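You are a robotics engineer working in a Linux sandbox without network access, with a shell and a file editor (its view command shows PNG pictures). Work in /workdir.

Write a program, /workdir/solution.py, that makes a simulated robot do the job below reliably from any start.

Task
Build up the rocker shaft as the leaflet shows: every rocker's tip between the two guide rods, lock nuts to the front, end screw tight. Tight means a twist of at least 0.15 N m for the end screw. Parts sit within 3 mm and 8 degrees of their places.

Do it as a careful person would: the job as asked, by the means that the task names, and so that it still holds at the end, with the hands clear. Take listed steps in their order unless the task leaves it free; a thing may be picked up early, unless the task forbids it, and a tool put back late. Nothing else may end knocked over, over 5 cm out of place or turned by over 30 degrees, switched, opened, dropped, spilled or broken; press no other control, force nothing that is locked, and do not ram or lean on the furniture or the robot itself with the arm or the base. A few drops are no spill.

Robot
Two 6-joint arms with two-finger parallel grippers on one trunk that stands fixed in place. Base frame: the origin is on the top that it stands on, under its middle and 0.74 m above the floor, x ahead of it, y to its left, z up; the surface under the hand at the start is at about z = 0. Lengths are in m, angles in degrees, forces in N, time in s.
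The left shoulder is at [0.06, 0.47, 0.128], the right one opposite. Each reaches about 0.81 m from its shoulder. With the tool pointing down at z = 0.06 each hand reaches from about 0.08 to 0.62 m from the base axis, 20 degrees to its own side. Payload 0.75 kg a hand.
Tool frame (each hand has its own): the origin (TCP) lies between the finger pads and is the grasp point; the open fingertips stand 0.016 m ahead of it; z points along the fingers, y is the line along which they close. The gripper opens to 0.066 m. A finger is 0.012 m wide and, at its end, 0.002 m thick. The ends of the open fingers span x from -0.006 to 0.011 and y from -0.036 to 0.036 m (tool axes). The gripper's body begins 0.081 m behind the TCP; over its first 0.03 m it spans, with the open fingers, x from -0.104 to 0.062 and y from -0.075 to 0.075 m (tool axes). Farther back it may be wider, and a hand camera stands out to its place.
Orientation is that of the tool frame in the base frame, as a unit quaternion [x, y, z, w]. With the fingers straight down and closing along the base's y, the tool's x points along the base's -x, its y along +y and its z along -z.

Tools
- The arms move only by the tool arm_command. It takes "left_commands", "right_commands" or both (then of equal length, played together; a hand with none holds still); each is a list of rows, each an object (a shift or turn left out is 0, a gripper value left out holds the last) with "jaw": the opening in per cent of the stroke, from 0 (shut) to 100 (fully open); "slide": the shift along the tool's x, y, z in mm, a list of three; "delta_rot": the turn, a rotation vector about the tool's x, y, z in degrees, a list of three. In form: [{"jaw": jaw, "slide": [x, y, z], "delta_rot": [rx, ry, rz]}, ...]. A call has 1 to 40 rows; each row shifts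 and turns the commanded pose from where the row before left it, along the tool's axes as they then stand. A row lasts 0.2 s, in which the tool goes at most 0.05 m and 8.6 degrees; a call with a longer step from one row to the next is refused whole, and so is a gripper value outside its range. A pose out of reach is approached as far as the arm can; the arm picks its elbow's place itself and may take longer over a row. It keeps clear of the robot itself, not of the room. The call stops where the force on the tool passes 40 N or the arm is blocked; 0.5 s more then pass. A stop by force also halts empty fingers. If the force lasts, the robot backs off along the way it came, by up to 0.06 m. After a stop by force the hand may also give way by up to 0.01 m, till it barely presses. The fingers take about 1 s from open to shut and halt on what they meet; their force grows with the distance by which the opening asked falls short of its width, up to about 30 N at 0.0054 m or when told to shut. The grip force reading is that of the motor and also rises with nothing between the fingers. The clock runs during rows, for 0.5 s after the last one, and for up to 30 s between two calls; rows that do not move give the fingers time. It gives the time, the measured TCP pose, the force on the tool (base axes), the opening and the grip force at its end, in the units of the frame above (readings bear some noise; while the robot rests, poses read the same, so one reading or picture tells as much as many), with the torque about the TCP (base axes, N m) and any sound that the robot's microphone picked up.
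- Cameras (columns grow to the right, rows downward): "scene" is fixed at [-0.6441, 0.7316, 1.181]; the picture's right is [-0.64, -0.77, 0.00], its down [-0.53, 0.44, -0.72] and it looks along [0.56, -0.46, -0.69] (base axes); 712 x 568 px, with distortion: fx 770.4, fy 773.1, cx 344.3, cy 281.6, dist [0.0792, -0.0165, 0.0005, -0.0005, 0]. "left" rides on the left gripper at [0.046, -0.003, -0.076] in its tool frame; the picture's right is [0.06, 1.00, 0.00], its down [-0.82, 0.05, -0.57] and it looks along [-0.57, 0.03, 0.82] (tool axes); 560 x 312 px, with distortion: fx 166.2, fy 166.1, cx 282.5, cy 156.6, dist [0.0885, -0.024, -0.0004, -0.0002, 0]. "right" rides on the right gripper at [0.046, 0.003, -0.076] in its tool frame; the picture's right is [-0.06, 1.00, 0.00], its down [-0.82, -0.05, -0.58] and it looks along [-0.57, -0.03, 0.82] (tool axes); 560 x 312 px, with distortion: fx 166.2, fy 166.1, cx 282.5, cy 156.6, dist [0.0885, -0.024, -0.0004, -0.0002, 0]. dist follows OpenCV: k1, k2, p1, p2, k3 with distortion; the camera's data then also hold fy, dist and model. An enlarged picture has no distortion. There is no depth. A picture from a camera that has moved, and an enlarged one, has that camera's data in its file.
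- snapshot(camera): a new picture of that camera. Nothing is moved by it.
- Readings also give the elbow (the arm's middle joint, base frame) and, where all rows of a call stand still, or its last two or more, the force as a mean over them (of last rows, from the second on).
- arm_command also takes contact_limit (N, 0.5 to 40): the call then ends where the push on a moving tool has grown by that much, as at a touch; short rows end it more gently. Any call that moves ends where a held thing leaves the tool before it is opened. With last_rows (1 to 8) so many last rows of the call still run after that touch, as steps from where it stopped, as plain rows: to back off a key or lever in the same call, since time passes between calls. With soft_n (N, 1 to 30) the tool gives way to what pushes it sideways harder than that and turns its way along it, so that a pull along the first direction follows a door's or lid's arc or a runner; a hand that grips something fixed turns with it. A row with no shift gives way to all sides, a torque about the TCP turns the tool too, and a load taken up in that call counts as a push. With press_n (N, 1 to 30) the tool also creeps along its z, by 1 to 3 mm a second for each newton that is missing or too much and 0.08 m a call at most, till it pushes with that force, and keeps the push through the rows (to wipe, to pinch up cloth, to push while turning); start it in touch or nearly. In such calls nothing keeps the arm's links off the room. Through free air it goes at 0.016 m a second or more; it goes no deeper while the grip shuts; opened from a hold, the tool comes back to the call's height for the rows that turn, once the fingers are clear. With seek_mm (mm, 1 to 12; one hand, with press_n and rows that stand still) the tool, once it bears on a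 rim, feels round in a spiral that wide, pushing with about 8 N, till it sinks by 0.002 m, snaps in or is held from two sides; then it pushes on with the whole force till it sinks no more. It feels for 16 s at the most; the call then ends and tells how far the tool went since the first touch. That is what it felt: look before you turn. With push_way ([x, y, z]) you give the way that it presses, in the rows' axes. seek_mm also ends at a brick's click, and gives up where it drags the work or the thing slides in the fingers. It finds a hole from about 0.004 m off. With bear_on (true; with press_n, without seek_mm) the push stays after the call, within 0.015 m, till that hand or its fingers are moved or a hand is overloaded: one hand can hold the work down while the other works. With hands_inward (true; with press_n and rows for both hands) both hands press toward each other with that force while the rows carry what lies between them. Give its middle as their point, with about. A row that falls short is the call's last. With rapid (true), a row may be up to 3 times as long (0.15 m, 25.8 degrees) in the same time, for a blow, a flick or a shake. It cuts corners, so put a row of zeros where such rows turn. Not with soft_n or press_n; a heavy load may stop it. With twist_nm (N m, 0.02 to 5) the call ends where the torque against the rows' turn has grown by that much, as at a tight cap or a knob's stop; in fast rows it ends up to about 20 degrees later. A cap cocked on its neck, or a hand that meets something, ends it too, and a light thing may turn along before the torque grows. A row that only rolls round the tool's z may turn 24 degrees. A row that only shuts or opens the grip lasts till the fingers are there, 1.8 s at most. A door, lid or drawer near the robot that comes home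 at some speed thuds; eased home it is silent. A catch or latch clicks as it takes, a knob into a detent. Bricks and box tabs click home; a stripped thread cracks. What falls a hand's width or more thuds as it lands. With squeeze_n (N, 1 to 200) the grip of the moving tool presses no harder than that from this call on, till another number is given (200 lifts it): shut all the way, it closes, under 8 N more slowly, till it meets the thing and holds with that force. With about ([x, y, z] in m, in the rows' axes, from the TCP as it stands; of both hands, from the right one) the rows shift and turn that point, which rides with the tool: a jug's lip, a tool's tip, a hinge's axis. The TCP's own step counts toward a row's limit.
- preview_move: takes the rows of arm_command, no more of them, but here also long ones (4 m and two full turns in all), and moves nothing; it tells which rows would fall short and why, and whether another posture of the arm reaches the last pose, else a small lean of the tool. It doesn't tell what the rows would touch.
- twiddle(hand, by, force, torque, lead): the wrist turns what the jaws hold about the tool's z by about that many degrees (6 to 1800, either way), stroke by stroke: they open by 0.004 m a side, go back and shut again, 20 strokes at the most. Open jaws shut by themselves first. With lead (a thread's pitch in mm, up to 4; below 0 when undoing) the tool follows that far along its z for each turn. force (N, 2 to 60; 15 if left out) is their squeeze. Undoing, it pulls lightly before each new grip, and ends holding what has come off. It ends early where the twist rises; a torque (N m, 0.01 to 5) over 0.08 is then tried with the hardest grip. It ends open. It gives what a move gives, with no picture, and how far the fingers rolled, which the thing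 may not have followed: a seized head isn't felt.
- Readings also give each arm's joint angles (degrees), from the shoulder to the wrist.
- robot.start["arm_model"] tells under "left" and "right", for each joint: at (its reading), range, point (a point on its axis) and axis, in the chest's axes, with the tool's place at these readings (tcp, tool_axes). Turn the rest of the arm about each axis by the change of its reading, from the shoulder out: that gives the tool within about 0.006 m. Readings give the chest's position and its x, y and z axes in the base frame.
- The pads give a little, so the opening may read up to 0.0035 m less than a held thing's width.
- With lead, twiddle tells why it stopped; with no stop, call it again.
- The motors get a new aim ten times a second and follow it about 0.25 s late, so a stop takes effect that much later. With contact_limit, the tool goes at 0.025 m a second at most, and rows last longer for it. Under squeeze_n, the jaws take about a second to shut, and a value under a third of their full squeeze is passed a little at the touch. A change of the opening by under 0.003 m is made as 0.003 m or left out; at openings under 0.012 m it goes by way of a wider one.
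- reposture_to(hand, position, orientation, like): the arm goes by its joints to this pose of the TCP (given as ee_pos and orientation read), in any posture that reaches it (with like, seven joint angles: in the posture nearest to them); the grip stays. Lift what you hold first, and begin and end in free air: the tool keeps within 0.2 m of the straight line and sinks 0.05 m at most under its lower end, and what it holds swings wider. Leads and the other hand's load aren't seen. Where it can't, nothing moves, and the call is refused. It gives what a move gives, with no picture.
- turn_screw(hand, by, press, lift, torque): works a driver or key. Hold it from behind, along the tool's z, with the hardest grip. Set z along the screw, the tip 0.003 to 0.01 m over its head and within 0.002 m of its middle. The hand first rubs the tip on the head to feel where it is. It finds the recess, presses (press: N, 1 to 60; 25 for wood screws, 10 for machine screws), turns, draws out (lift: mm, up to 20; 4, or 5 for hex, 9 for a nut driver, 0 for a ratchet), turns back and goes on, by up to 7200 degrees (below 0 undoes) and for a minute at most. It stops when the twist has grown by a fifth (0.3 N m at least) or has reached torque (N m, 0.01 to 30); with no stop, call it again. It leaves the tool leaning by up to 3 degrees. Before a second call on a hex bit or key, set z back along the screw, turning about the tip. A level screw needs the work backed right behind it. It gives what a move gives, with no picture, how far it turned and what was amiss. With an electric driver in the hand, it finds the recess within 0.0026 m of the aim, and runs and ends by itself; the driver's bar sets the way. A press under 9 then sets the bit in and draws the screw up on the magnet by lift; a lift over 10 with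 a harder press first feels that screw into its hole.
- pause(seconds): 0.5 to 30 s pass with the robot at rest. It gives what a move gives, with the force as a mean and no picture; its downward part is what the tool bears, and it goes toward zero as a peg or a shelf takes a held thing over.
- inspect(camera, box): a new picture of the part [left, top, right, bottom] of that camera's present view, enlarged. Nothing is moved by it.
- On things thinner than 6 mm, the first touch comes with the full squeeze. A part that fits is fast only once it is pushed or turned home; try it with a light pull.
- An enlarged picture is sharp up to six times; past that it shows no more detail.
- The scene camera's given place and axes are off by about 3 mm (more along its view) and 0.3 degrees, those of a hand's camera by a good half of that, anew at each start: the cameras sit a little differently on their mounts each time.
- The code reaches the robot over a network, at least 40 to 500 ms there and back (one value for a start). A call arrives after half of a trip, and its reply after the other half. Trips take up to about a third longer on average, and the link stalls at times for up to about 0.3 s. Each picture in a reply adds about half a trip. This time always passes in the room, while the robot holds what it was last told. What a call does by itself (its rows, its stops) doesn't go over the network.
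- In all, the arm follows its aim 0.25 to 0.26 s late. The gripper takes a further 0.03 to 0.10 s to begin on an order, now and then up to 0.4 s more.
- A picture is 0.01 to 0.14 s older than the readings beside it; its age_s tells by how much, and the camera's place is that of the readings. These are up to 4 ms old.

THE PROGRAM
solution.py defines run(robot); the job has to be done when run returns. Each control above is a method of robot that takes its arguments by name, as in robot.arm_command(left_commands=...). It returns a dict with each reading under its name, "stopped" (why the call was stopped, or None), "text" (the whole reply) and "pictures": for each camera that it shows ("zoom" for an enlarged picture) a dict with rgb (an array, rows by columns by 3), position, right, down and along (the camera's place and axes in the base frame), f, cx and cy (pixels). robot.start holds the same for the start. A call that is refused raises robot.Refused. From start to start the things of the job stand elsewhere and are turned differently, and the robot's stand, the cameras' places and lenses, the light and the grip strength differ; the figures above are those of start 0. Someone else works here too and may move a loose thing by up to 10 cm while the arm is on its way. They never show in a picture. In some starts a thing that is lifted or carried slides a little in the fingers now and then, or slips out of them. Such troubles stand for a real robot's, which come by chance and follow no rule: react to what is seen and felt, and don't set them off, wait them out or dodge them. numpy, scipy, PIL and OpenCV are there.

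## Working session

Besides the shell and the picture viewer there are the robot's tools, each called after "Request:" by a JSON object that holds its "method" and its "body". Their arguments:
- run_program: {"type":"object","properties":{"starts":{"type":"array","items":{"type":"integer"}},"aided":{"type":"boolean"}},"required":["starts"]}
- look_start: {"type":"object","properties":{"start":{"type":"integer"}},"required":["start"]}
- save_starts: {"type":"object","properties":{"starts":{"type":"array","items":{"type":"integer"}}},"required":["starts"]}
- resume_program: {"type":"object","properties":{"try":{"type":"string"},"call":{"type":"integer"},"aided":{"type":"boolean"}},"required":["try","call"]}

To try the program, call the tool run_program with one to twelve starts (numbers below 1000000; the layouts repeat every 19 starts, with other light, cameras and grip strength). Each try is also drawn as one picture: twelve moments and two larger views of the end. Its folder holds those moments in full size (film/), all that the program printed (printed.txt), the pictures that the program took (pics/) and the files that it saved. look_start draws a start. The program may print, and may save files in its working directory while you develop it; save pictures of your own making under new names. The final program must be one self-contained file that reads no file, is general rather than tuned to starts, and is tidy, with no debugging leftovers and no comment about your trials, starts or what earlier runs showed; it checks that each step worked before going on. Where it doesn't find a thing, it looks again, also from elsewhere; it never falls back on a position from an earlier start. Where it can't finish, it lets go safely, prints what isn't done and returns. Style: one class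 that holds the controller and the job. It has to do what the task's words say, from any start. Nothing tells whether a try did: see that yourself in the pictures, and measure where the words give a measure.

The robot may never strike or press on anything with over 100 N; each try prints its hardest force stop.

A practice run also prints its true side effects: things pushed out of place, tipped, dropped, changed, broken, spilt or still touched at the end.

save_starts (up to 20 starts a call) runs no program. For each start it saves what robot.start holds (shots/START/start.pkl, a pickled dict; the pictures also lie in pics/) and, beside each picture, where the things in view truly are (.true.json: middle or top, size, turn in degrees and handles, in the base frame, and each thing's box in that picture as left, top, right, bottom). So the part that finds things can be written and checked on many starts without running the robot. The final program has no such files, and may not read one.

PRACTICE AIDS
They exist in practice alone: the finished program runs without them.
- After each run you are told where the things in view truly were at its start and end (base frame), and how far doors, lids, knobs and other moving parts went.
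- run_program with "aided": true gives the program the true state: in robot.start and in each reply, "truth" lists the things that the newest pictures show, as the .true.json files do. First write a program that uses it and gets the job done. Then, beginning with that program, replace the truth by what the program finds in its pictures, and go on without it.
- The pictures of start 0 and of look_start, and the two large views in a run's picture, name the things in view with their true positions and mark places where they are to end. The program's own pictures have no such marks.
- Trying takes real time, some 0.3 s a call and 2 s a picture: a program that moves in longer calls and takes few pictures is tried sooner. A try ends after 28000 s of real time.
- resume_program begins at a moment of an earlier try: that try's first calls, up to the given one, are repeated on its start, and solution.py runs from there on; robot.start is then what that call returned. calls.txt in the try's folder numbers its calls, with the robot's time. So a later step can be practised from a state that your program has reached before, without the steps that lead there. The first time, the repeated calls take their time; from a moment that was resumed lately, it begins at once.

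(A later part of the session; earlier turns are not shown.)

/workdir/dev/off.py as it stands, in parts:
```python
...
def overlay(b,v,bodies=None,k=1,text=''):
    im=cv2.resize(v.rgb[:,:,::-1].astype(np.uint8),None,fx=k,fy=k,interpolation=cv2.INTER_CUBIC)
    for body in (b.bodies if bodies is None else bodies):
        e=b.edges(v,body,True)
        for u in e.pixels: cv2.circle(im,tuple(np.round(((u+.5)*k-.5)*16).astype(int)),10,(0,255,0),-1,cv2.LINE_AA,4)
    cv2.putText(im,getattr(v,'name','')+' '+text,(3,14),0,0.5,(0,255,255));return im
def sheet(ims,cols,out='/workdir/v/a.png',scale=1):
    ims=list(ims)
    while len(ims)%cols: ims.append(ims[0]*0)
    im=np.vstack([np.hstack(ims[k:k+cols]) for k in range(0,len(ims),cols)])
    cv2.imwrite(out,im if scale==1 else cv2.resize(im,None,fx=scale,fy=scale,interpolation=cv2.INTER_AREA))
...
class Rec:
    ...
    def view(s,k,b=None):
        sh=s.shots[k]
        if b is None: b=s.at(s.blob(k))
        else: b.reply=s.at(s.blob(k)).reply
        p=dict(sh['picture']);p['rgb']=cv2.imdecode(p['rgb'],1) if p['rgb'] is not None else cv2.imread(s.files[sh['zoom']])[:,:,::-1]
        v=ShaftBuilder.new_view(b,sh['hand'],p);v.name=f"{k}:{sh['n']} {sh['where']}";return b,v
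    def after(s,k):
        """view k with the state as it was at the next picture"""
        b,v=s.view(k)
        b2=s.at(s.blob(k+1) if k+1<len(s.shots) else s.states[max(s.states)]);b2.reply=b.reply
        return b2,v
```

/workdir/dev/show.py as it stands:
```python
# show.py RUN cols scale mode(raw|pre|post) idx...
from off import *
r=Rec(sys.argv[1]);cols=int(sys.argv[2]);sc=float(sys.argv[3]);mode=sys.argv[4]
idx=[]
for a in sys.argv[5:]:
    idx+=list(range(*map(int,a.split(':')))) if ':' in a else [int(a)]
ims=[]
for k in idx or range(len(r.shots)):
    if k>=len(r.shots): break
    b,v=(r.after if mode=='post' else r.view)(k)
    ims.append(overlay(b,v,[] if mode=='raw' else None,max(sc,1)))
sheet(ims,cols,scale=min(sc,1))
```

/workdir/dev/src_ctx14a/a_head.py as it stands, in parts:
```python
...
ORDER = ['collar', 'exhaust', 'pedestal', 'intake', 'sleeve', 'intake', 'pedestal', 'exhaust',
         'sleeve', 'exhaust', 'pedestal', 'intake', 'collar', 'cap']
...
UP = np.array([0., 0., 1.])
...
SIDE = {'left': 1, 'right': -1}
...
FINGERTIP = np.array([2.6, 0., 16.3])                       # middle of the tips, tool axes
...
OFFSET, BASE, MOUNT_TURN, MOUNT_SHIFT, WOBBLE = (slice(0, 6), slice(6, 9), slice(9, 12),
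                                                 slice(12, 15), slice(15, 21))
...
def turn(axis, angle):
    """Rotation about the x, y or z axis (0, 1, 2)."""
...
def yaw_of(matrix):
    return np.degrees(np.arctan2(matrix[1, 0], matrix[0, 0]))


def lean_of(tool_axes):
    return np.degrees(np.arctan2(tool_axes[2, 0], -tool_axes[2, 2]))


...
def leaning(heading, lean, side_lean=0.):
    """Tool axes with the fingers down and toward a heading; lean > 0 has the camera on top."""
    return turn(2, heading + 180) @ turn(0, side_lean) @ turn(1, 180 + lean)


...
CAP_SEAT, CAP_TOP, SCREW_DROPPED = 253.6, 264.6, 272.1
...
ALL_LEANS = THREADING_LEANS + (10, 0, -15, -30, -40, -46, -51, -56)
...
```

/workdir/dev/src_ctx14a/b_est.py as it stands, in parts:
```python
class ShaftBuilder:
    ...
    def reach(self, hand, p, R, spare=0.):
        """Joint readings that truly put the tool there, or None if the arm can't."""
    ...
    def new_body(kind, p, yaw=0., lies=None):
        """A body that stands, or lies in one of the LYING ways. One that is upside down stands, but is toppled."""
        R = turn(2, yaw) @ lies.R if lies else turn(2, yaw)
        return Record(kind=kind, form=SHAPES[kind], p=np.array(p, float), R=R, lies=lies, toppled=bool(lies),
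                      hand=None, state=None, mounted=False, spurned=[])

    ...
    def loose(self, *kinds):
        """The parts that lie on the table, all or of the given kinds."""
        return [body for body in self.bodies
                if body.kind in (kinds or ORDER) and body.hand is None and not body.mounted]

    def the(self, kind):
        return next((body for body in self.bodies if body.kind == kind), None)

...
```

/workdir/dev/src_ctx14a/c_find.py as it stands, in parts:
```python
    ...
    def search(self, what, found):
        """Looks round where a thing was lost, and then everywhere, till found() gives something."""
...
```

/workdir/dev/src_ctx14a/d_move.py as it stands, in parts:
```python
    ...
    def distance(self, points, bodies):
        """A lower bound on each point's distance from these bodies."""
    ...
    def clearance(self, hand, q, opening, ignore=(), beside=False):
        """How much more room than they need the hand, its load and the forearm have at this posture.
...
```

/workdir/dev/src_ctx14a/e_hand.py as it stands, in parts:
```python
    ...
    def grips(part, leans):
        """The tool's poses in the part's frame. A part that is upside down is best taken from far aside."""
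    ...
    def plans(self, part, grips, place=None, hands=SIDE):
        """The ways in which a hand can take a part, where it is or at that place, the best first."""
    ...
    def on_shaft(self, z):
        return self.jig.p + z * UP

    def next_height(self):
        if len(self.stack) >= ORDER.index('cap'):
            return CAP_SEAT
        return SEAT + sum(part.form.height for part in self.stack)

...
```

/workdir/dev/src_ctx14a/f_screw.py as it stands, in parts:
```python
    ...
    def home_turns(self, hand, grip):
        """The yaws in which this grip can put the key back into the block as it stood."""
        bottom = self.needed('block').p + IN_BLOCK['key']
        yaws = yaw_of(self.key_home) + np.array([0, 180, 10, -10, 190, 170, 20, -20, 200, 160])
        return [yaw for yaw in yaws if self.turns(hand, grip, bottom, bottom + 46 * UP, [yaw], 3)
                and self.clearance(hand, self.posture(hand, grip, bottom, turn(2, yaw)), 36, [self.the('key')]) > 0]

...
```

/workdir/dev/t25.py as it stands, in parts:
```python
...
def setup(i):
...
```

View /workdir/v/a.png

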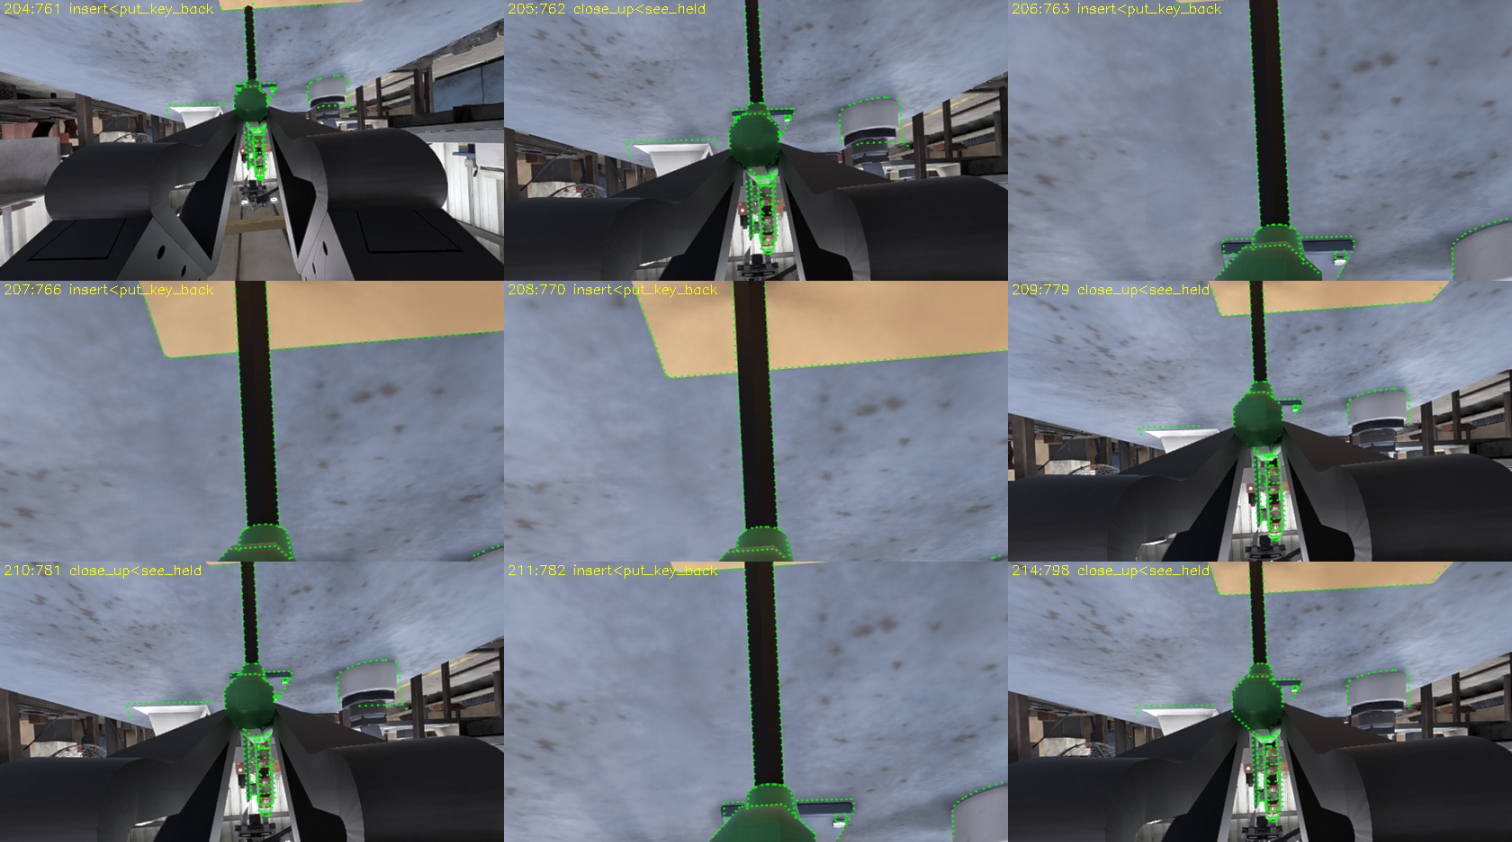

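```bash
cd /workdir/dev; cat > t_keyv.py <<'E'
import glob,re
for d in sorted(glob.glob('/workdir/runs/04[27]_start*'))+sorted(glob.glob('/workdir/runs/04[01]_start*')):
    L=[l for l in open(d+'/printed.txt') if l.strip()]
    out=[]
    for tag,end in (('MARK set_key','MARK tighten'),('MARK put_key_back','MARK clear_hands')):
        a=[i for i,l in enumerate(L) if tag in l]; b=[i for i,l in enumerate(L) if end in l]
        if not a or not b: out.append('-'); continue
        S=L[a[0]:b[0]]
        picks=[re.search(r'(left|right) cost (\S+) \S+ lean (\S+) head (\S+)',l).groups() for l in S if 'PICK key' in l]
        inh=[re.search(r'inhand \[([^\]]*)\]',l).group(1) for l in S if 'track key ok' in l and 'inhand' in l]
        out.append(f"{picks[-1] if picks else ''} tip {[round(float(v)) for v in inh[0].split()] if inh else ''} tries {sum('nudge z' in l and (' 43.0' in l or ' 279' in l or ' 280' in l) for l in S)} nudges {sum('nudge' in l for l in S)}")
    print(d[-12:], ' | '.join(out).replace("'",''))
E
python3 t_keyv.py
cat > t_keyw.py <<'E'
from off import *
import pickle
r=Rec('047_start129'); b,view=r.view(204)[:2] if isinstance(r.view(204),tuple) else (None,None)
print(type(r.view(204)))
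E
sed -n 1,60p off.py
```

```text
042_start112 (right, 6.1, -45, 180) tip [57, 0, 66] tries 1 nudges 7 | (right, 12.5, -21, 158) tip [18, -55, 66] tries 1 nudges 8
042_start113 (right, 6.1, -40, 180) tip [51, -1, 71] tries 1 nudges 6 | (right, 5.5, -35, 180) tip [48, 1, 78] tries 1 nudges 7
042_start114 (right, 4.8, -40, -0) tip [50, 0, 72] tries 1 nudges 6 | (right, 13.8, -17, -162) tip [8, 54, 69] tries 1 nudges 8
042_start115 (right, 6.2, -45, 180) tip [58, 0, 66] tries 0 nudges 13 | (right, 12.5, -21, -158) tip [14, 54, 69] tries 1 nudges 7
042_start116 (right, 4.5, -35, -0) tip [44, -1, 76] tries 1 nudges 8 | (right, 12.4, -21, 158) tip [15, -54, 68] tries 1 nudges 7
042_start117 (right, 6.2, -45, 180) tip [55, 0, 69] tries 0 nudges 9 | -
042_start118 (right, 3.9, -35, -0) tip [52, -1, 79] tries 0 nudges 40 | (right, 12.5, -21, -22) tip [15, -53, 68] tries 1 nudges 7
042_start119 (right, 11.5, -24, -154) tip [20, 54, 65] tries 1 nudges 31 | (right, 15.3, -30, -145) tip [28, 55, 64] tries 1 nudges 8
042_start120 (right, 6.7, -45, -0) tip [55, 0, 69] tries 0 nudges 13 | (right, 12.5, -21, 22) tip [15, 54, 69] tries 1 nudges 7
042_start121 (right, 3.9, -35, 180) tip [45, -1, 77] tries 0 nudges 7 | (right, 4.3, -35, -0) tip [45, 2, 76] tries 1 nudges 7
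042_start122 (right, 11.8, -24, -154) tip [20, 54, 66] tries 0 nudges 6 | (right, 15.8, -11, -11) tip [-3, -53, 69] tries 1 nudges 7
042_start123 (right, 3.9, -35, -0) tip [44, 0, 78] tries 0 nudges 7 | (right, 4.3, -35, 180) tip [42, 0, 72] tries 1 nudges 7
047_start124 (right, 11.6, -24, -154) tip [19, 54, 68] tries 0 nudges 12 | (right, 12.7, -24, 26) tip [21, 54, 64] tries 1 nudges 9
047_start125 - | -
047_start126 (right, 6.5, -45, -0) tip [54, 0, 68] tries 0 nudges 4 | (right, 9.7, -50, -0) tip [64, 1, 56] tries 2 nudges 19
047_start127 (left, 4.6, -35, -0) tip [45, 1, 74] tries 0 nudges 10 | (left, 13.1, -21, 22) tip [14, 55, 68] tries 1 nudges 7
047_start128 (right, 5.7, -40, -0) tip [49, 0, 72] tries 0 nudges 6 | (right, 13.2, -21, -22) tip [14, -54, 69] tries 1 nudges 7
047_start129 (right, 6.1, -45, 180) tip [56, 0, 67] tries 0 nudges 10 | (right, 10.0, -50, -0) tip [66, -1, 61] tries 8 nudges 96
047_start130 (right, 3.9, -35, -0) tip [43, 1, 78] tries 0 nudges 7 | (right, 5.5, -35, -0) tip [39, -2, 82] tries 1 nudges 10
047_start131 (right, 6.1, -45, 180) tip [55, 0, 71] tries 1 nudges 6 | (right, 6.2, -40, -0) tip [49, 0, 74] tries 1 nudges 8
047_start132 (right, 5.8, -40, 180) tip [51, -1, 70] tries 1 nudges 4 | (right, 12.8, -17, -18) tip [10, -51, 68] tries 1 nudges 8
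047_start133 (right, 4.8, -40, -0) tip [50, 0, 73] tries 0 nudges 8 | (right, 15.2, -11, 169) tip [-1, -53, 68] tries 1 nudges 9
047_start134 (right, 6.2, -45, 180) tip [55, -2, 70] tries 0 nudges 5 | (right, 14.5, -17, -162) tip [9, 54, 69] tries 1 nudges 7
047_start135 (right, 4.4, -35, -0) tip [44, 0, 77] tries 0 nudges 5 | (right, 8.5, -45, 180) tip [56, 1, 69] tries 1 nudges 7
040_start100 - | -
040_start101 (right, 6.8, -45, -0) tip [54, 0, 68] tries 0 nudges 4 | (right, 14.1, -17, -162) tip [9, 54, 69] tries 1 nudges 7
040_start102 (right, 3.9, -35, 180) tip [45, 0, 75] tries 1 nudges 4 | (right, 4.3, -35, -0) tip [46, 1, 76] tries 1 nudges 7
040_start103 (right, 11.7, -24, -154) tip [21, 54, 65] tries 0 nudges 5 | (right, 15.1, -11, -11) tip [0, -53, 68] tries 1 nudges 8
040_start104 (right, 3.9, -35, -0) tip [44, 0, 76] tries 0 nudges 22 | (right, 4.8, -30, -0) tip [42, -1, 79] tries 1 nudges 11
040_start105 (right, 11.6, -24, -154) tip [21, 54, 65] tries 0 nudges 5 | (right, 16.0, -14, -166) tip [6, 53, 70] tries 1 nudges 8
040_start106 (right, 6.0, -45, 180) tip [56, -2, 67] tries 1 nudges 4 | (right, 13.1, -17, 18) tip [11, 53, 69] tries 1 nudges 7
040_start107 (right, 6.5, -45, -0) tip [56, 0, 66] tries 0 nudges 13 | (right, 10.1, -50, -0) tip [59, 0, 63] tries 1 nudges 8
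040_start108 (left, 4.6, -35, -0) tip [46, 1, 75] tries 0 nudges 5 | (left, 12.9, -21, -158) tip [15, 55, 69] tries 1 nudges 7
040_start109 (right, 8.3, -45, -0) tip [55, 0, 68] tries 0 nudges 4 | (right, 12.7, -21, 22) tip [15, 54, 68] tries 1 nudges 7
040_start110 (right, 6.1, -45, 180) tip [54, 0, 68] tries 0 nudges 8 | (left, 0.0, 64, 90) tip [-32, 0, -1] tries 0 nudges 0
040_start111 (right, 3.9, -35, -0) tip [44, 1, 76] tries 0 nudges 4 | (right, 12.3, -21, -22) tip [14, -53, 68] tries 1 nudges 9
# offline helpers
import sys,glob,pickle,json,time
import numpy as np,cv2
np.set_printoptions(suppress=True,linewidth=200,precision=2)
src=''.join(open(f).read() for f in sorted(glob.glob('/workdir/dev/src/*.py')))
exec(compile(src,'sol','exec'))
TRUTH=json.load(open('/workdir/dev/truth.json'))
KIND={'thrust collar':'collar','exhaust rocker':'exhaust','intake rocker':'intake','shaft pedestal':'pedestal','spacer sleeve':'sleeve','shaft end cap':'cap','end screw':'screw'}
def true_parts(ts):
    out=[]
    for t in ts:
        k=KIND.get(t['name'])
        if k in(None,'screw'): continue
        off={'exhaust':(6,-1),'intake':(6,-1),'pedestal':(0,6)}.get(k,(0,0));c=np.array(t['centre'])*1000-turn(2,t['yaw'])@[*off,0];c[2]=0
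        out.append((k,c,t['yaw']))
    return out
def builder(i):
    return ShaftBuilder(Record(start=pickle.load(open(f'/workdir/shots/{i}/start.pkl','rb'))))
def oldview(b,run,name,hand):
    d=pickle.load(open(f'/workdir/runs/{run}/{name}.pkl','rb'));p=d['cam'];p['rgb']=cv2.imread(f'/workdir/runs/{run}/{name}.png')[:,:,::-1]
    if 'dist' in p:
        K=np.array([[p['f'],0,p['cx']],[0,p['fy'],p['cy']],[0,0,1]]);K2=K.copy();K2[1,1]=p['f'];p['rgb']=cv2.undistort(p['rgb'].copy(),K,p['dist'],None,K2)
    b.reply=d['r'];v=b.new_view(hand,p);v.name=name;return v
def overlay(b,v,bodies=None,k=1,text=''):
    im=cv2.resize(v.rgb[:,:,::-1].astype(np.uint8),None,fx=k,fy=k,interpolation=cv2.INTER_CUBIC)
    for body in (b.bodies if bodies is None else bodies):
        e=b.edges(v,body,True)
        for u in e.pixels: cv2.circle(im,tuple(np.round(((u+.5)*k-.5)*16).astype(int)),10,(0,255,0),-1,cv2.LINE_AA,4)
    cv2.putText(im,getattr(v,'name','')+' '+text,(3,14),0,0.5,(0,255,255));return im
def sheet(ims,cols,out='/workdir/v/a.png',scale=1):
    ims=list(ims)
    while len(ims)%cols: ims.append(ims[0]*0)
    im=np.vstack([np.hstack(ims[k:k+cols]) for k in range(0,len(ims),cols)])
    cv2.imwrite(out,im if scale==1 else cv2.resize(im,None,fx=scale,fy=scale,interpolation=cv2.INTER_AREA))
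exec(compile(open('/workdir/dev/hook.py').read(),'hook','exec'))
class Rec:
    def __init__(s,run):
        d=glob.glob(f'/workdir/runs/{run}') or glob.glob(f'/workdir/runs/{run}*') ; assert len(d)==1,d
        s.dir=d[0];s.__dict__.update(pickle.load(open(s.dir+'/rec.pkl','rb')))
        s.files=sorted(glob.glob(s.dir+'/pics/*_zoom.png'),key=lambda f:int(f.split('/')[-1].split('_')[0]))
    def blob(s,k):
        sh=s.shots[k]
        if 'state' in sh: return sh['state']
        name,at,n=sh['blob'];f=open(s.dir+'/'+name,'rb');f.seek(at);return f.read(n)
    def at(s,blob):
        b=Debug.__new__(Debug);b.robot=Record(n=0,truth=None);b.shots=[];b.views=[];b.states={};b.load(blob);return b
    def view(s,k,b=None):
        sh=s.shots[k]
        if b is None: b=s.at(s.blob(k))
        else: b.reply=s.at(s.blob(k)).reply
        p=dict(sh['picture']);p['rgb']=cv2.imdecode(p['rgb'],1) if p['rgb'] is not None else cv2.imread(s.files[sh['zoom']])[:,:,::-1]
        v=ShaftBuilder.new_view(b,sh['hand'],p);v.name=f"{k}:{sh['n']} {sh['where']}";return b,v
    def after(s,k):
        """view k with the state as it was at the next picture"""
        b,v=s.view(k)
        b2=s.at(s.blob(k+1) if k+1<len(s.shots) else s.states[max(s.states)]);b2.reply=b.reply
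        return b2,v
```

```bash
cd /workdir/runs/047_start129; grep -v '^\s*$' printed.txt | awk '/MARK put_key_back/{f=1} f' | grep -E "NEW|LOSE|GONE" | cut -c1-110 | uniq | head -12; cd /workdir/dev; python3 - <<'E'
from off import *
r=Rec('047_start129')
print([(k,r.shots[k]['n'],r.shots[k]['where'][:14]) for k in range(248,262)])
E
python3 show.py 047_start129 3 0.8 post 249 250 251 252 253 254 255 256 258
```

```text
[925 t=1600 v250] LOSE block [ 227.21 -304.06   -0.02]
[935 t=1616 v256] NEW block [ 202.84 -270.98    0.  ] 6 
[940 t=1631 v259]  track block GONE p [ 218.35 -310.61   -0.  ] axis [0. 0.] yaw -174.7 agree 0.10   jig [202.
[940 t=1631 v259] LOSE block [ 218.35 -310.61   -0.  ]
[976 t=1685 v281] NEW block [ 198.36 -268.85    0.  ] 6 
[981 t=1692 v285] LOSE block [ 213.64 -310.01   -0.  ]
[1000 t=1713 v300] NEW block [ 159.5  -310.19    0.  ] 96 
[1002 t=1724 v301] LOSE block [ 228.52 -303.23   -0.  ]
[1012 t=1740 v307] NEW block [ 202.23 -271.11    0.  ] 6 
[1017 t=1755 v310]  track block GONE p [ 218.97 -310.68   -0.  ] axis [ 0. -0.] yaw -174.5 agree 0.15   jig [2
[1017 t=1755 v310] LOSE block [ 218.97 -310.68   -0.  ]
[1028 t=1774 v316] NEW block [ 191.74 -272.48    0.  ] 6 
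[(248, 923, 'close_up<recov'), (249, 925, 'insert<put_key'), (250, 928, 'close_up<recov'), (251, 930, 'look_over<sear'), (252, 931, 'look_over<sear'), (253, 932, 'look_over<sear'), (254, 934, 'look_over<sear'), (255, 935, 'detect_block<u'), (256, 936, 'look_over<sear'), (257, 937, 'look_over<sear'), (258, 940, 'insert<put_key'), (259, 943, 'close_up<recov'), (260, 946, 'look_over<sear'), (261, 947, 'look_over<sear')]
```

View /workdir/v/a.png

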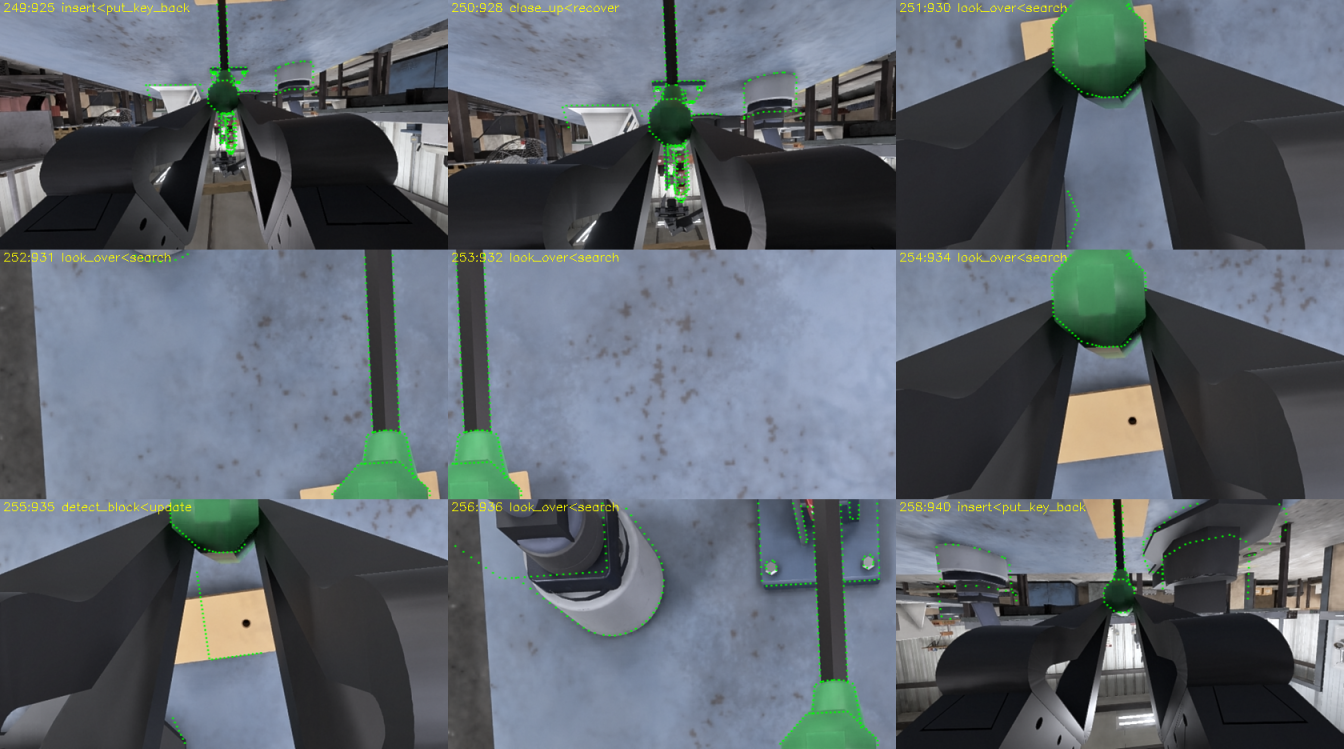

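```bash
cd /workdir/runs; grep -l "LOSE block" */printed.txt; cd 047_start125; grep -v '^\s*$' printed.txt | awk '/MARK mount 14/{f=1} f' | grep -E "NEW|LOSE|PICK|FACE|MISHAP" | cut -c1-150 | uniq | head -14; cd /workdir/dev; python3 - <<'E'
from off import *
r=Rec('047_start125')
ks=[k for k in range(174,240) if r.shots[k]['where'].startswith('examine')]
print(ks)
ims=[]
for k in ks[:3]+ks[-3:]:
    b,v=r.after(k); ims.append(overlay(b,v))
sheet(ims,3,scale=0.85)
E
```

```text
039_start12/printed.txt
047_start129/printed.txt
[555 t=874 v170] PICK cap [ 344.17 -115.57] yaw -3 right cost 0.1 48 lean 30 head -90 [ 56.49  47.07  60.18  -8.32  98.62 -27.85]
[566 t=896 v174] MISHAP the arm was stopped on its way ['mount', 'thread', 'travel']
[567 t=897 v174] LOSE cap [276.63 -56.08 194.06]
[575 t=905 v179] NEW cap [60.82 20.21 14.03] -120 LYING 90
[576 t=905 v180] LOSE cap [61.4  22.34 14.03]
[576 t=905 v180] MISHAP the cap is out of reach ['mount', 'fetch', 'take_or_rake', 'rake']
[590 t=921 v189] NEW cap [57.38  8.86 14.03] 60 LYING 90
[607 t=940 v201] LOSE cap [53.05 15.03 14.02]
[607 t=940 v201] MISHAP the cap is out of reach ['mount', 'fetch', 'take_or_rake', 'rake']
[651 t=979 v236] NEW cap [ 209.68 -318.71   49.53] -84 LYING 90
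[653 t=979 v238] PICK cap [ 202.18 -313.88] yaw 96 right cost 0.1 48 lean 60 head -180 [ 62.4   -0.64 130.53 -12.53  75.27 -27.2 ]
[656 t=990 v239] LOSE cap [ 201.97 -313.58   49.53]
[658 t=990 v241] LOSE cap [ 201.97 -313.58   49.53]
[658 t=990 v241] MISHAP the cap is no longer where it was ['mount', 'fetch', 'take_or_rake', 'pick', 'approach', 'approach', 'look']
[175, 176, 178, 184, 185, 188, 205, 206, 212, 213, 215, 220, 228, 231, 233, 235, 239]
```

View /workdir/v/a.png

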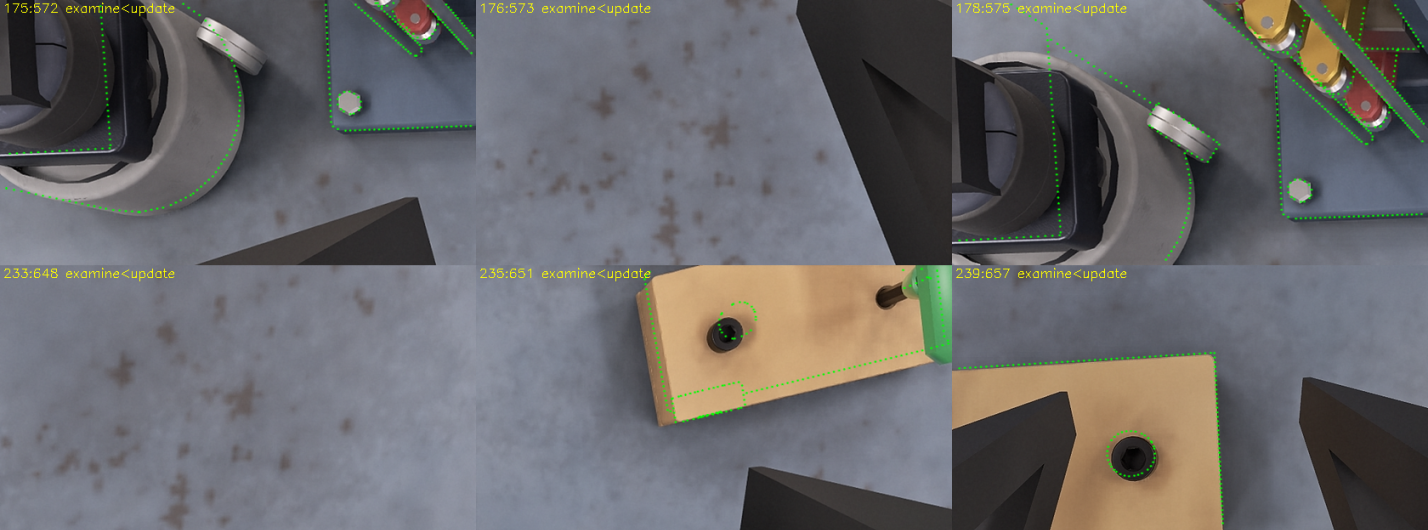

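```bash
cd /workdir/runs/047_start130; grep -v '^\s*$' printed.txt | awk '/MARK put_key_back/{f=1} f' | grep -v "stops so far: 1, the hardest at 40 N$" | cut -c1-230 | head -16; cd /workdir/dev; python3 - <<'E'
from off import *
r=Rec('047_start130')
for n,name,kw,rep in r.calls:
    if 786<=n<=793: print(n,name,len(kw.get('right_commands',[])),rep.get('right_ee_pos'),rep.get('right_joint angles'),rep.get('right_ft_force'),rep.get('right_torque'))
E
```

```text
[775 t=1194 v204] MARK put_key_back 
[775 t=1194 v204] PICK key [246.48   4.16] yaw -64 right cost 5.5 36 lean -35 head -0 [ 57.4   18.94  46.23  28.83  90.52 -52.13]
[779 t=1212 v205]  track key ok p [246.65   4.54 266.  ] axis [-1.62 -0.92] yaw -63.8 agree 0.50   jig [246.6    4.13]
[780 t=1214 v205]  slide [249.95  -9.48 365.22] err [ 0.3   0.41 -0.17 -0.07 -0.2   0.19] F=[11.0, 14.4, 11.8] T=[-0.11, 0.17, 0.01] w=35.6 g=0.0
[781 t=1214 v206]  track key ok p [246.78   4.58 266.12] axis [-1.76 -0.84] yaw -63.6 agree 0.59   jig [246.59   4.13]
[782 t=1215 v206]  slide [246.77  -2.18 354.32] err [-0.13  0.52 -0.85  0.11 -0.07  0.06] F=[9.5, 13.3, 10.4] T=[-0.13, 0.15, 0.0] w=35.6 g=0.1
[785 t=1219 v206]  settle [-0.25  0.78 -1.26  0.11 -0.07  0.06] -> [ 0.83  0.76 -0.35  0.07  0.07  0.11] 3 moves
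[786 t=1220 v206]  jaws 0 F=[2.1, 2.3, 0.2] T=[0.15, 0.03, 0.13] w=15.1 g=33.0
[788 t=1222 v207]  track key ok p [244.68  10.44 265.16] axis [-1.78  0.96] yaw -62.5 agree 0.93 inhand [39.35 -1.82 81.63] jig [246.59   4.13]
   [789 arm_command] stopped in row 4 (right hand): the force on the tool passed its limit at 40 N (the readings are from after the stop); the commanded pose is now the measured one stops so far: 1, the hardest at 40 N | stopped i
[789 t=1224 v207] MISHAP the arm was stopped on its way ['put_key_back', 'insert', 'travel']
[790 t=1225 v207]  jaws 0 F=[-7.4, -13.6, -6.4] T=[0.07, -0.06, 0.15] w=15.1 g=33.2
[793 t=1229 v207]  jaws 0 F=[0.5, 1.4, 1.3] T=[-0.13, 0.01, 0.08] w=15.1 g=33.0
[794 t=1229 v208]  track key ok p [247.94   3.72 304.76] axis [-1.85 -3.95] yaw -64.1 agree 0.74 inhand [34.31 -2.94 79.67] jig [246.59   4.13]
Trying again: the arm was stopped on its way
[796 t=1234 v209]  track block ok p [ 349.98 -361.21   -0.01] axis [0. 0.] yaw -67.7 agree 1.00   jig [246.59   4.13]
786 arm_command 1 [0.2467, 0.0007, 0.3605] [57.6, 19.6, 0.0, 44.4, 28.1, 91.9, -51.6] [2.1, 2.3, 0.2] [0.15, 0.03, 0.13]
787 arm_command 8 [0.2485, 0.0043, 0.3611] [57.9, 24.2, 0.0, 36.1, 27.9, 97.5, -48.9] [-11.6, -18.3, -22.5] [0.43, -0.02, 0.27]
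788 inspect 0 None None None None
789 arm_command 23 [0.2535, -0.0097, 0.3614] [56.4, 23.3, 0.0, 37.1, 28.5, 99.7, -50.7] [-8.3, -12.9, -6.4] [0.03, -0.03, 0.22]
790 arm_command 1 [0.2539, -0.0093, 0.3616] [56.4, 23.4, 0.0, 36.9, 28.4, 99.7, -50.6] [-7.4, -13.6, -6.4] [0.07, -0.06, 0.15]
791 reposture_to 0 [0.254, -0.0092, 0.3616] [56.4, 23.4, 0.0, 36.9, 28.3, 99.6, -50.6] [-5.1, -7.6, -5.1] [0.29, -0.12, 0.1]
792 arm_command 10 [0.251, -0.0094, 0.396] [56.2, 26.0, 0.0, 26.0, 30.0, 103.2, -46.4] [0.0, 1.9, 1.9] [-0.13, 0.03, 0.09]
793 arm_command 1 [0.251, -0.0094, 0.396] [56.2, 26.0, 0.0, 26.0, 30.0, 103.2, -46.4] [0.5, 1.4, 1.3] [-0.13, 0.01, 0.08]
```

```bash
cd /workdir/dev; cat > t_hook.py <<'E'
from off import *
r=Rec('047_start125')
for k in (178,188,199):
    b,v=r.after(k)
    cap=b.the('cap')
    if cap is None: continue
    print(cap.p,yaw_of(cap.R),cap.R[:,2], b.jig.p, b.arms['left'].cal[BASE], b.arms['right'].cal[BASE])
    mid=cap.p+cap.R[:,2]*5.5; print('mid',mid,'room',b.distance(np.array([mid]),[b.bodies[0]]))
    for true_mid in (mid,):
        top=true_mid+11*UP
        n=0;best=[]
        for hand in SIDE:
            for heading,lean in product(range(0,360,10),ALL_LEANS+(50,60)):
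                R=leaning(heading,lean); q=b.reach(hand,top-R@FINGERTIP,R,1.2)
                if q is not None:
                    best.append((round(b.clearance(hand,q,0,[cap]),1),hand,heading,lean))
        print(len(best),sorted(best,reverse=True)[:8])
E
python3 t_hook.py
```

```text
[61.4  22.34 14.03] 61.5946963411021 [-0.61 -0.8  -0.  ] [154.54  48.57   0.08] [ 7.54 -1.55 -0.28] [-4.29  1.32  1.08]
mid [58.08 17.96 14.03] room [8.68]
118 [(np.float64(1.3), 'right', 300, -56), (np.float64(-5.3), 'right', 120, 50), (np.float64(-7.8), 'right', 310, -56), (np.float64(-8.2), 'right', 130, 50), (np.float64(-8.4), 'right', 310, -51), (np.float64(-10.5), 'right', 320, -56), (np.float64(-12.0), 'right', 130, 41), (np.float64(-12.3), 'right', 320, -40)]
[53.19 15.43 14.03] -126.26165428004924 [ 0.58  0.82 -0.  ] [154.54  48.58   0.08] [ 7.48 -1.5  -0.26] [-4.35  1.33  1.08]
mid [56.37 19.92 14.03] room [7.85]
113 [(np.float64(-0.7), 'right', 300, -56), (np.float64(-7.8), 'right', 310, -56), (np.float64(-10.3), 'right', 130, 50), (np.float64(-10.5), 'right', 320, -56), (np.float64(-10.5), 'right', 310, -51), (np.float64(-12.4), 'right', 310, -46), (np.float64(-12.7), 'right', 320, -46), (np.float64(-13.3), 'right', 320, -40)]
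[53.05 15.03 14.02] -124.48886861036493 [ 0.57  0.82 -0.  ] [154.54  48.58   0.09] [ 7.44 -1.44 -0.22] [-4.47  1.3   1.08]
mid [56.2  19.54 14.02] room [7.55]
113 [(np.float64(-0.4), 'right', 300, -56), (np.float64(-7.8), 'right', 310, -56), (np.float64(-10.4), 'right', 130, 50), (np.float64(-10.5), 'right', 320, -56), (np.float64(-10.5), 'right', 310, -51), (np.float64(-12.2), 'right', 310, -46), (np.float64(-12.4), 'right', 320, -46), (np.float64(-13.3), 'right', 320, -40)]
```

```bash
cd /workdir/dev; cat res.py e18.py; sed -n 120,160p hook.py; cat ed.py
```

```text
# res.py RUN CALL -> prints RESUME line to /workdir/dev/resume.txt
from off import *
r=Rec(sys.argv[1]);n=int(sys.argv[2])
blob=r.states[n] if n in r.states else next(r.blob(k) for k,s in enumerate(r.shots) if s['n']==n)
open('/workdir/dev/resume.txt','w').write('\n\nRESUME = (%d, %r)\n'%(n,base64.b85encode(blob).decode()))


def main(b):
    for step in (b.set_key, b.tighten, b.put_key_back, b.clear_hands):
        b.persist(step)
    b.log('DONE')
        s.states[s.robot.n] = s.dump()
        pickle.dump(dict(shots=s.shots, states=s.states, calls=s.robot.calls, moves=s.robot.moves, start={k: v for k, v in s.robot.start.items() if k != 'pictures'}), open('rec.pkl', 'wb'))


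def run(robot):
    if 'RESUME' in globals():
        b = Debug.__new__(Debug); b.robot = Counter(robot); b.shots = []; b.views = []; b.states = {}
        b.load(base64.b85decode(RESUME[1])); b.robot.n = RESUME[0]; b.__dict__.pop('verbose', 0)
    else:
        b = Debug(robot)
    try:
        main(b)
    except Exception:
        traceback.print_exc(file=sys.stdout)
    b.save()
    print('\n' * 1500)
def sub(path, old, new, count=1):
    path = '/workdir/dev/' + path
    s = open(path).read()
    assert s.count(old) >= 1, (path, old)
    if count == 1: assert s.count(old) == 1, (path, old, s.count(old))
    open(path, 'w').write(s.replace(old, new))
def between(path, start, end, new):
    path = '/workdir/dev/' + path
    s = open(path).read()
    assert s.count(start) == 1, (path, start, s.count(start))
    a = s.index(start); b = s.index(end, a + len(start)) if end else len(s)
    open(path, 'w').write(s[:a] + new + s[b:])
```

```bash
cd /workdir/dev; cat > t_back.py <<'E'
from t25 import *
for i in map(int,sys.argv[1:]):
    b=setup(i)
    for n,kind in enumerate(ORDER):
        x=b.loose(kind)
        if x: x=x[0]
        else: x=b.new_body(kind,(0,0,0)); b.bodies.append(x)
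        x.p,x.R,x.mounted=b.on_shaft(b.next_height()),b.jig.R@turn(2,-90),True; b.stack.append(x)
    s=b.the('screw'); s.p,s.mounted=b.on_shaft(CAP_TOP),True
    key=b.the('key'); key.mounted=True; out=[]
    for yaw in range(0,180,15):
        key.p,key.R=b.on_shaft(CAP_TOP+2),turn(2,yaw)
        res='--'
        for p in b.plans(key,b.grips(key,range(0,-46,-5))):
            n=len(b.home_turns(p.hand,p.grip))
            if n>=3: res='%d%s'%(p.cost,'' if lean_of(p.grip.R)<-12 else '!'); break
            if n>=1: res='few'
        out.append(res)
    print(i,' '.join(out),flush=True)
E
(timeout 550 python3 t_back.py 0 1 2 3 4 5 6 7 8 > /tmp/a.txt 2>&1 &  timeout 550 python3 t_back.py 9 10 11 12 13 14 15 16 17 18 > /tmp/b.txt 2>&1; wait); cat /tmp/a.txt /tmp/b.txt
```

```text
0 14 14 14 12 12 13 7 4 4 5 13 13
1 15 14 12 12 12 6 5 6 8 12 13 13
2 13 12 12 5 4 4 4 5 6 12 13 14
3 15 14 12 12 12 13 5 5 7 14 13 14
4 14 14 12 12 12 4 4 4 5 8 13 14
5 14 13 12 12 13 4 4 4 12 12 13 14
6 15 14 12 12 12 6 5 6 12 12 13 13
7 14 12 12 12 4 4 4 5 6 12 13 14
8 15 14 12 12 12 6 5 few 13 12 13 13
9 11 10 10 3 2 2 2 3 4 10 11 12
10 15 14 12 12 13 few few few 12 12 13 13
11 14 16 15 12 12 13 13 5 6 15 13 13
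12 14 15 12 12 12 13 5 5 7 12 13 13
13 14 13 13 5 4 4 6 13 12 12 14 14
14 15 14 12 12 12 6 5 5 8 12 13 13
15 15 14 12 12 12 6 5 5 8 12 13 13
16 13 12 12 5 4 4 4 5 6 12 13 14
17 14 14 12 12 12 13 5 5 7 12 13 13
18 14 14 14 12 12 13 6 4 4 5 13 13
```

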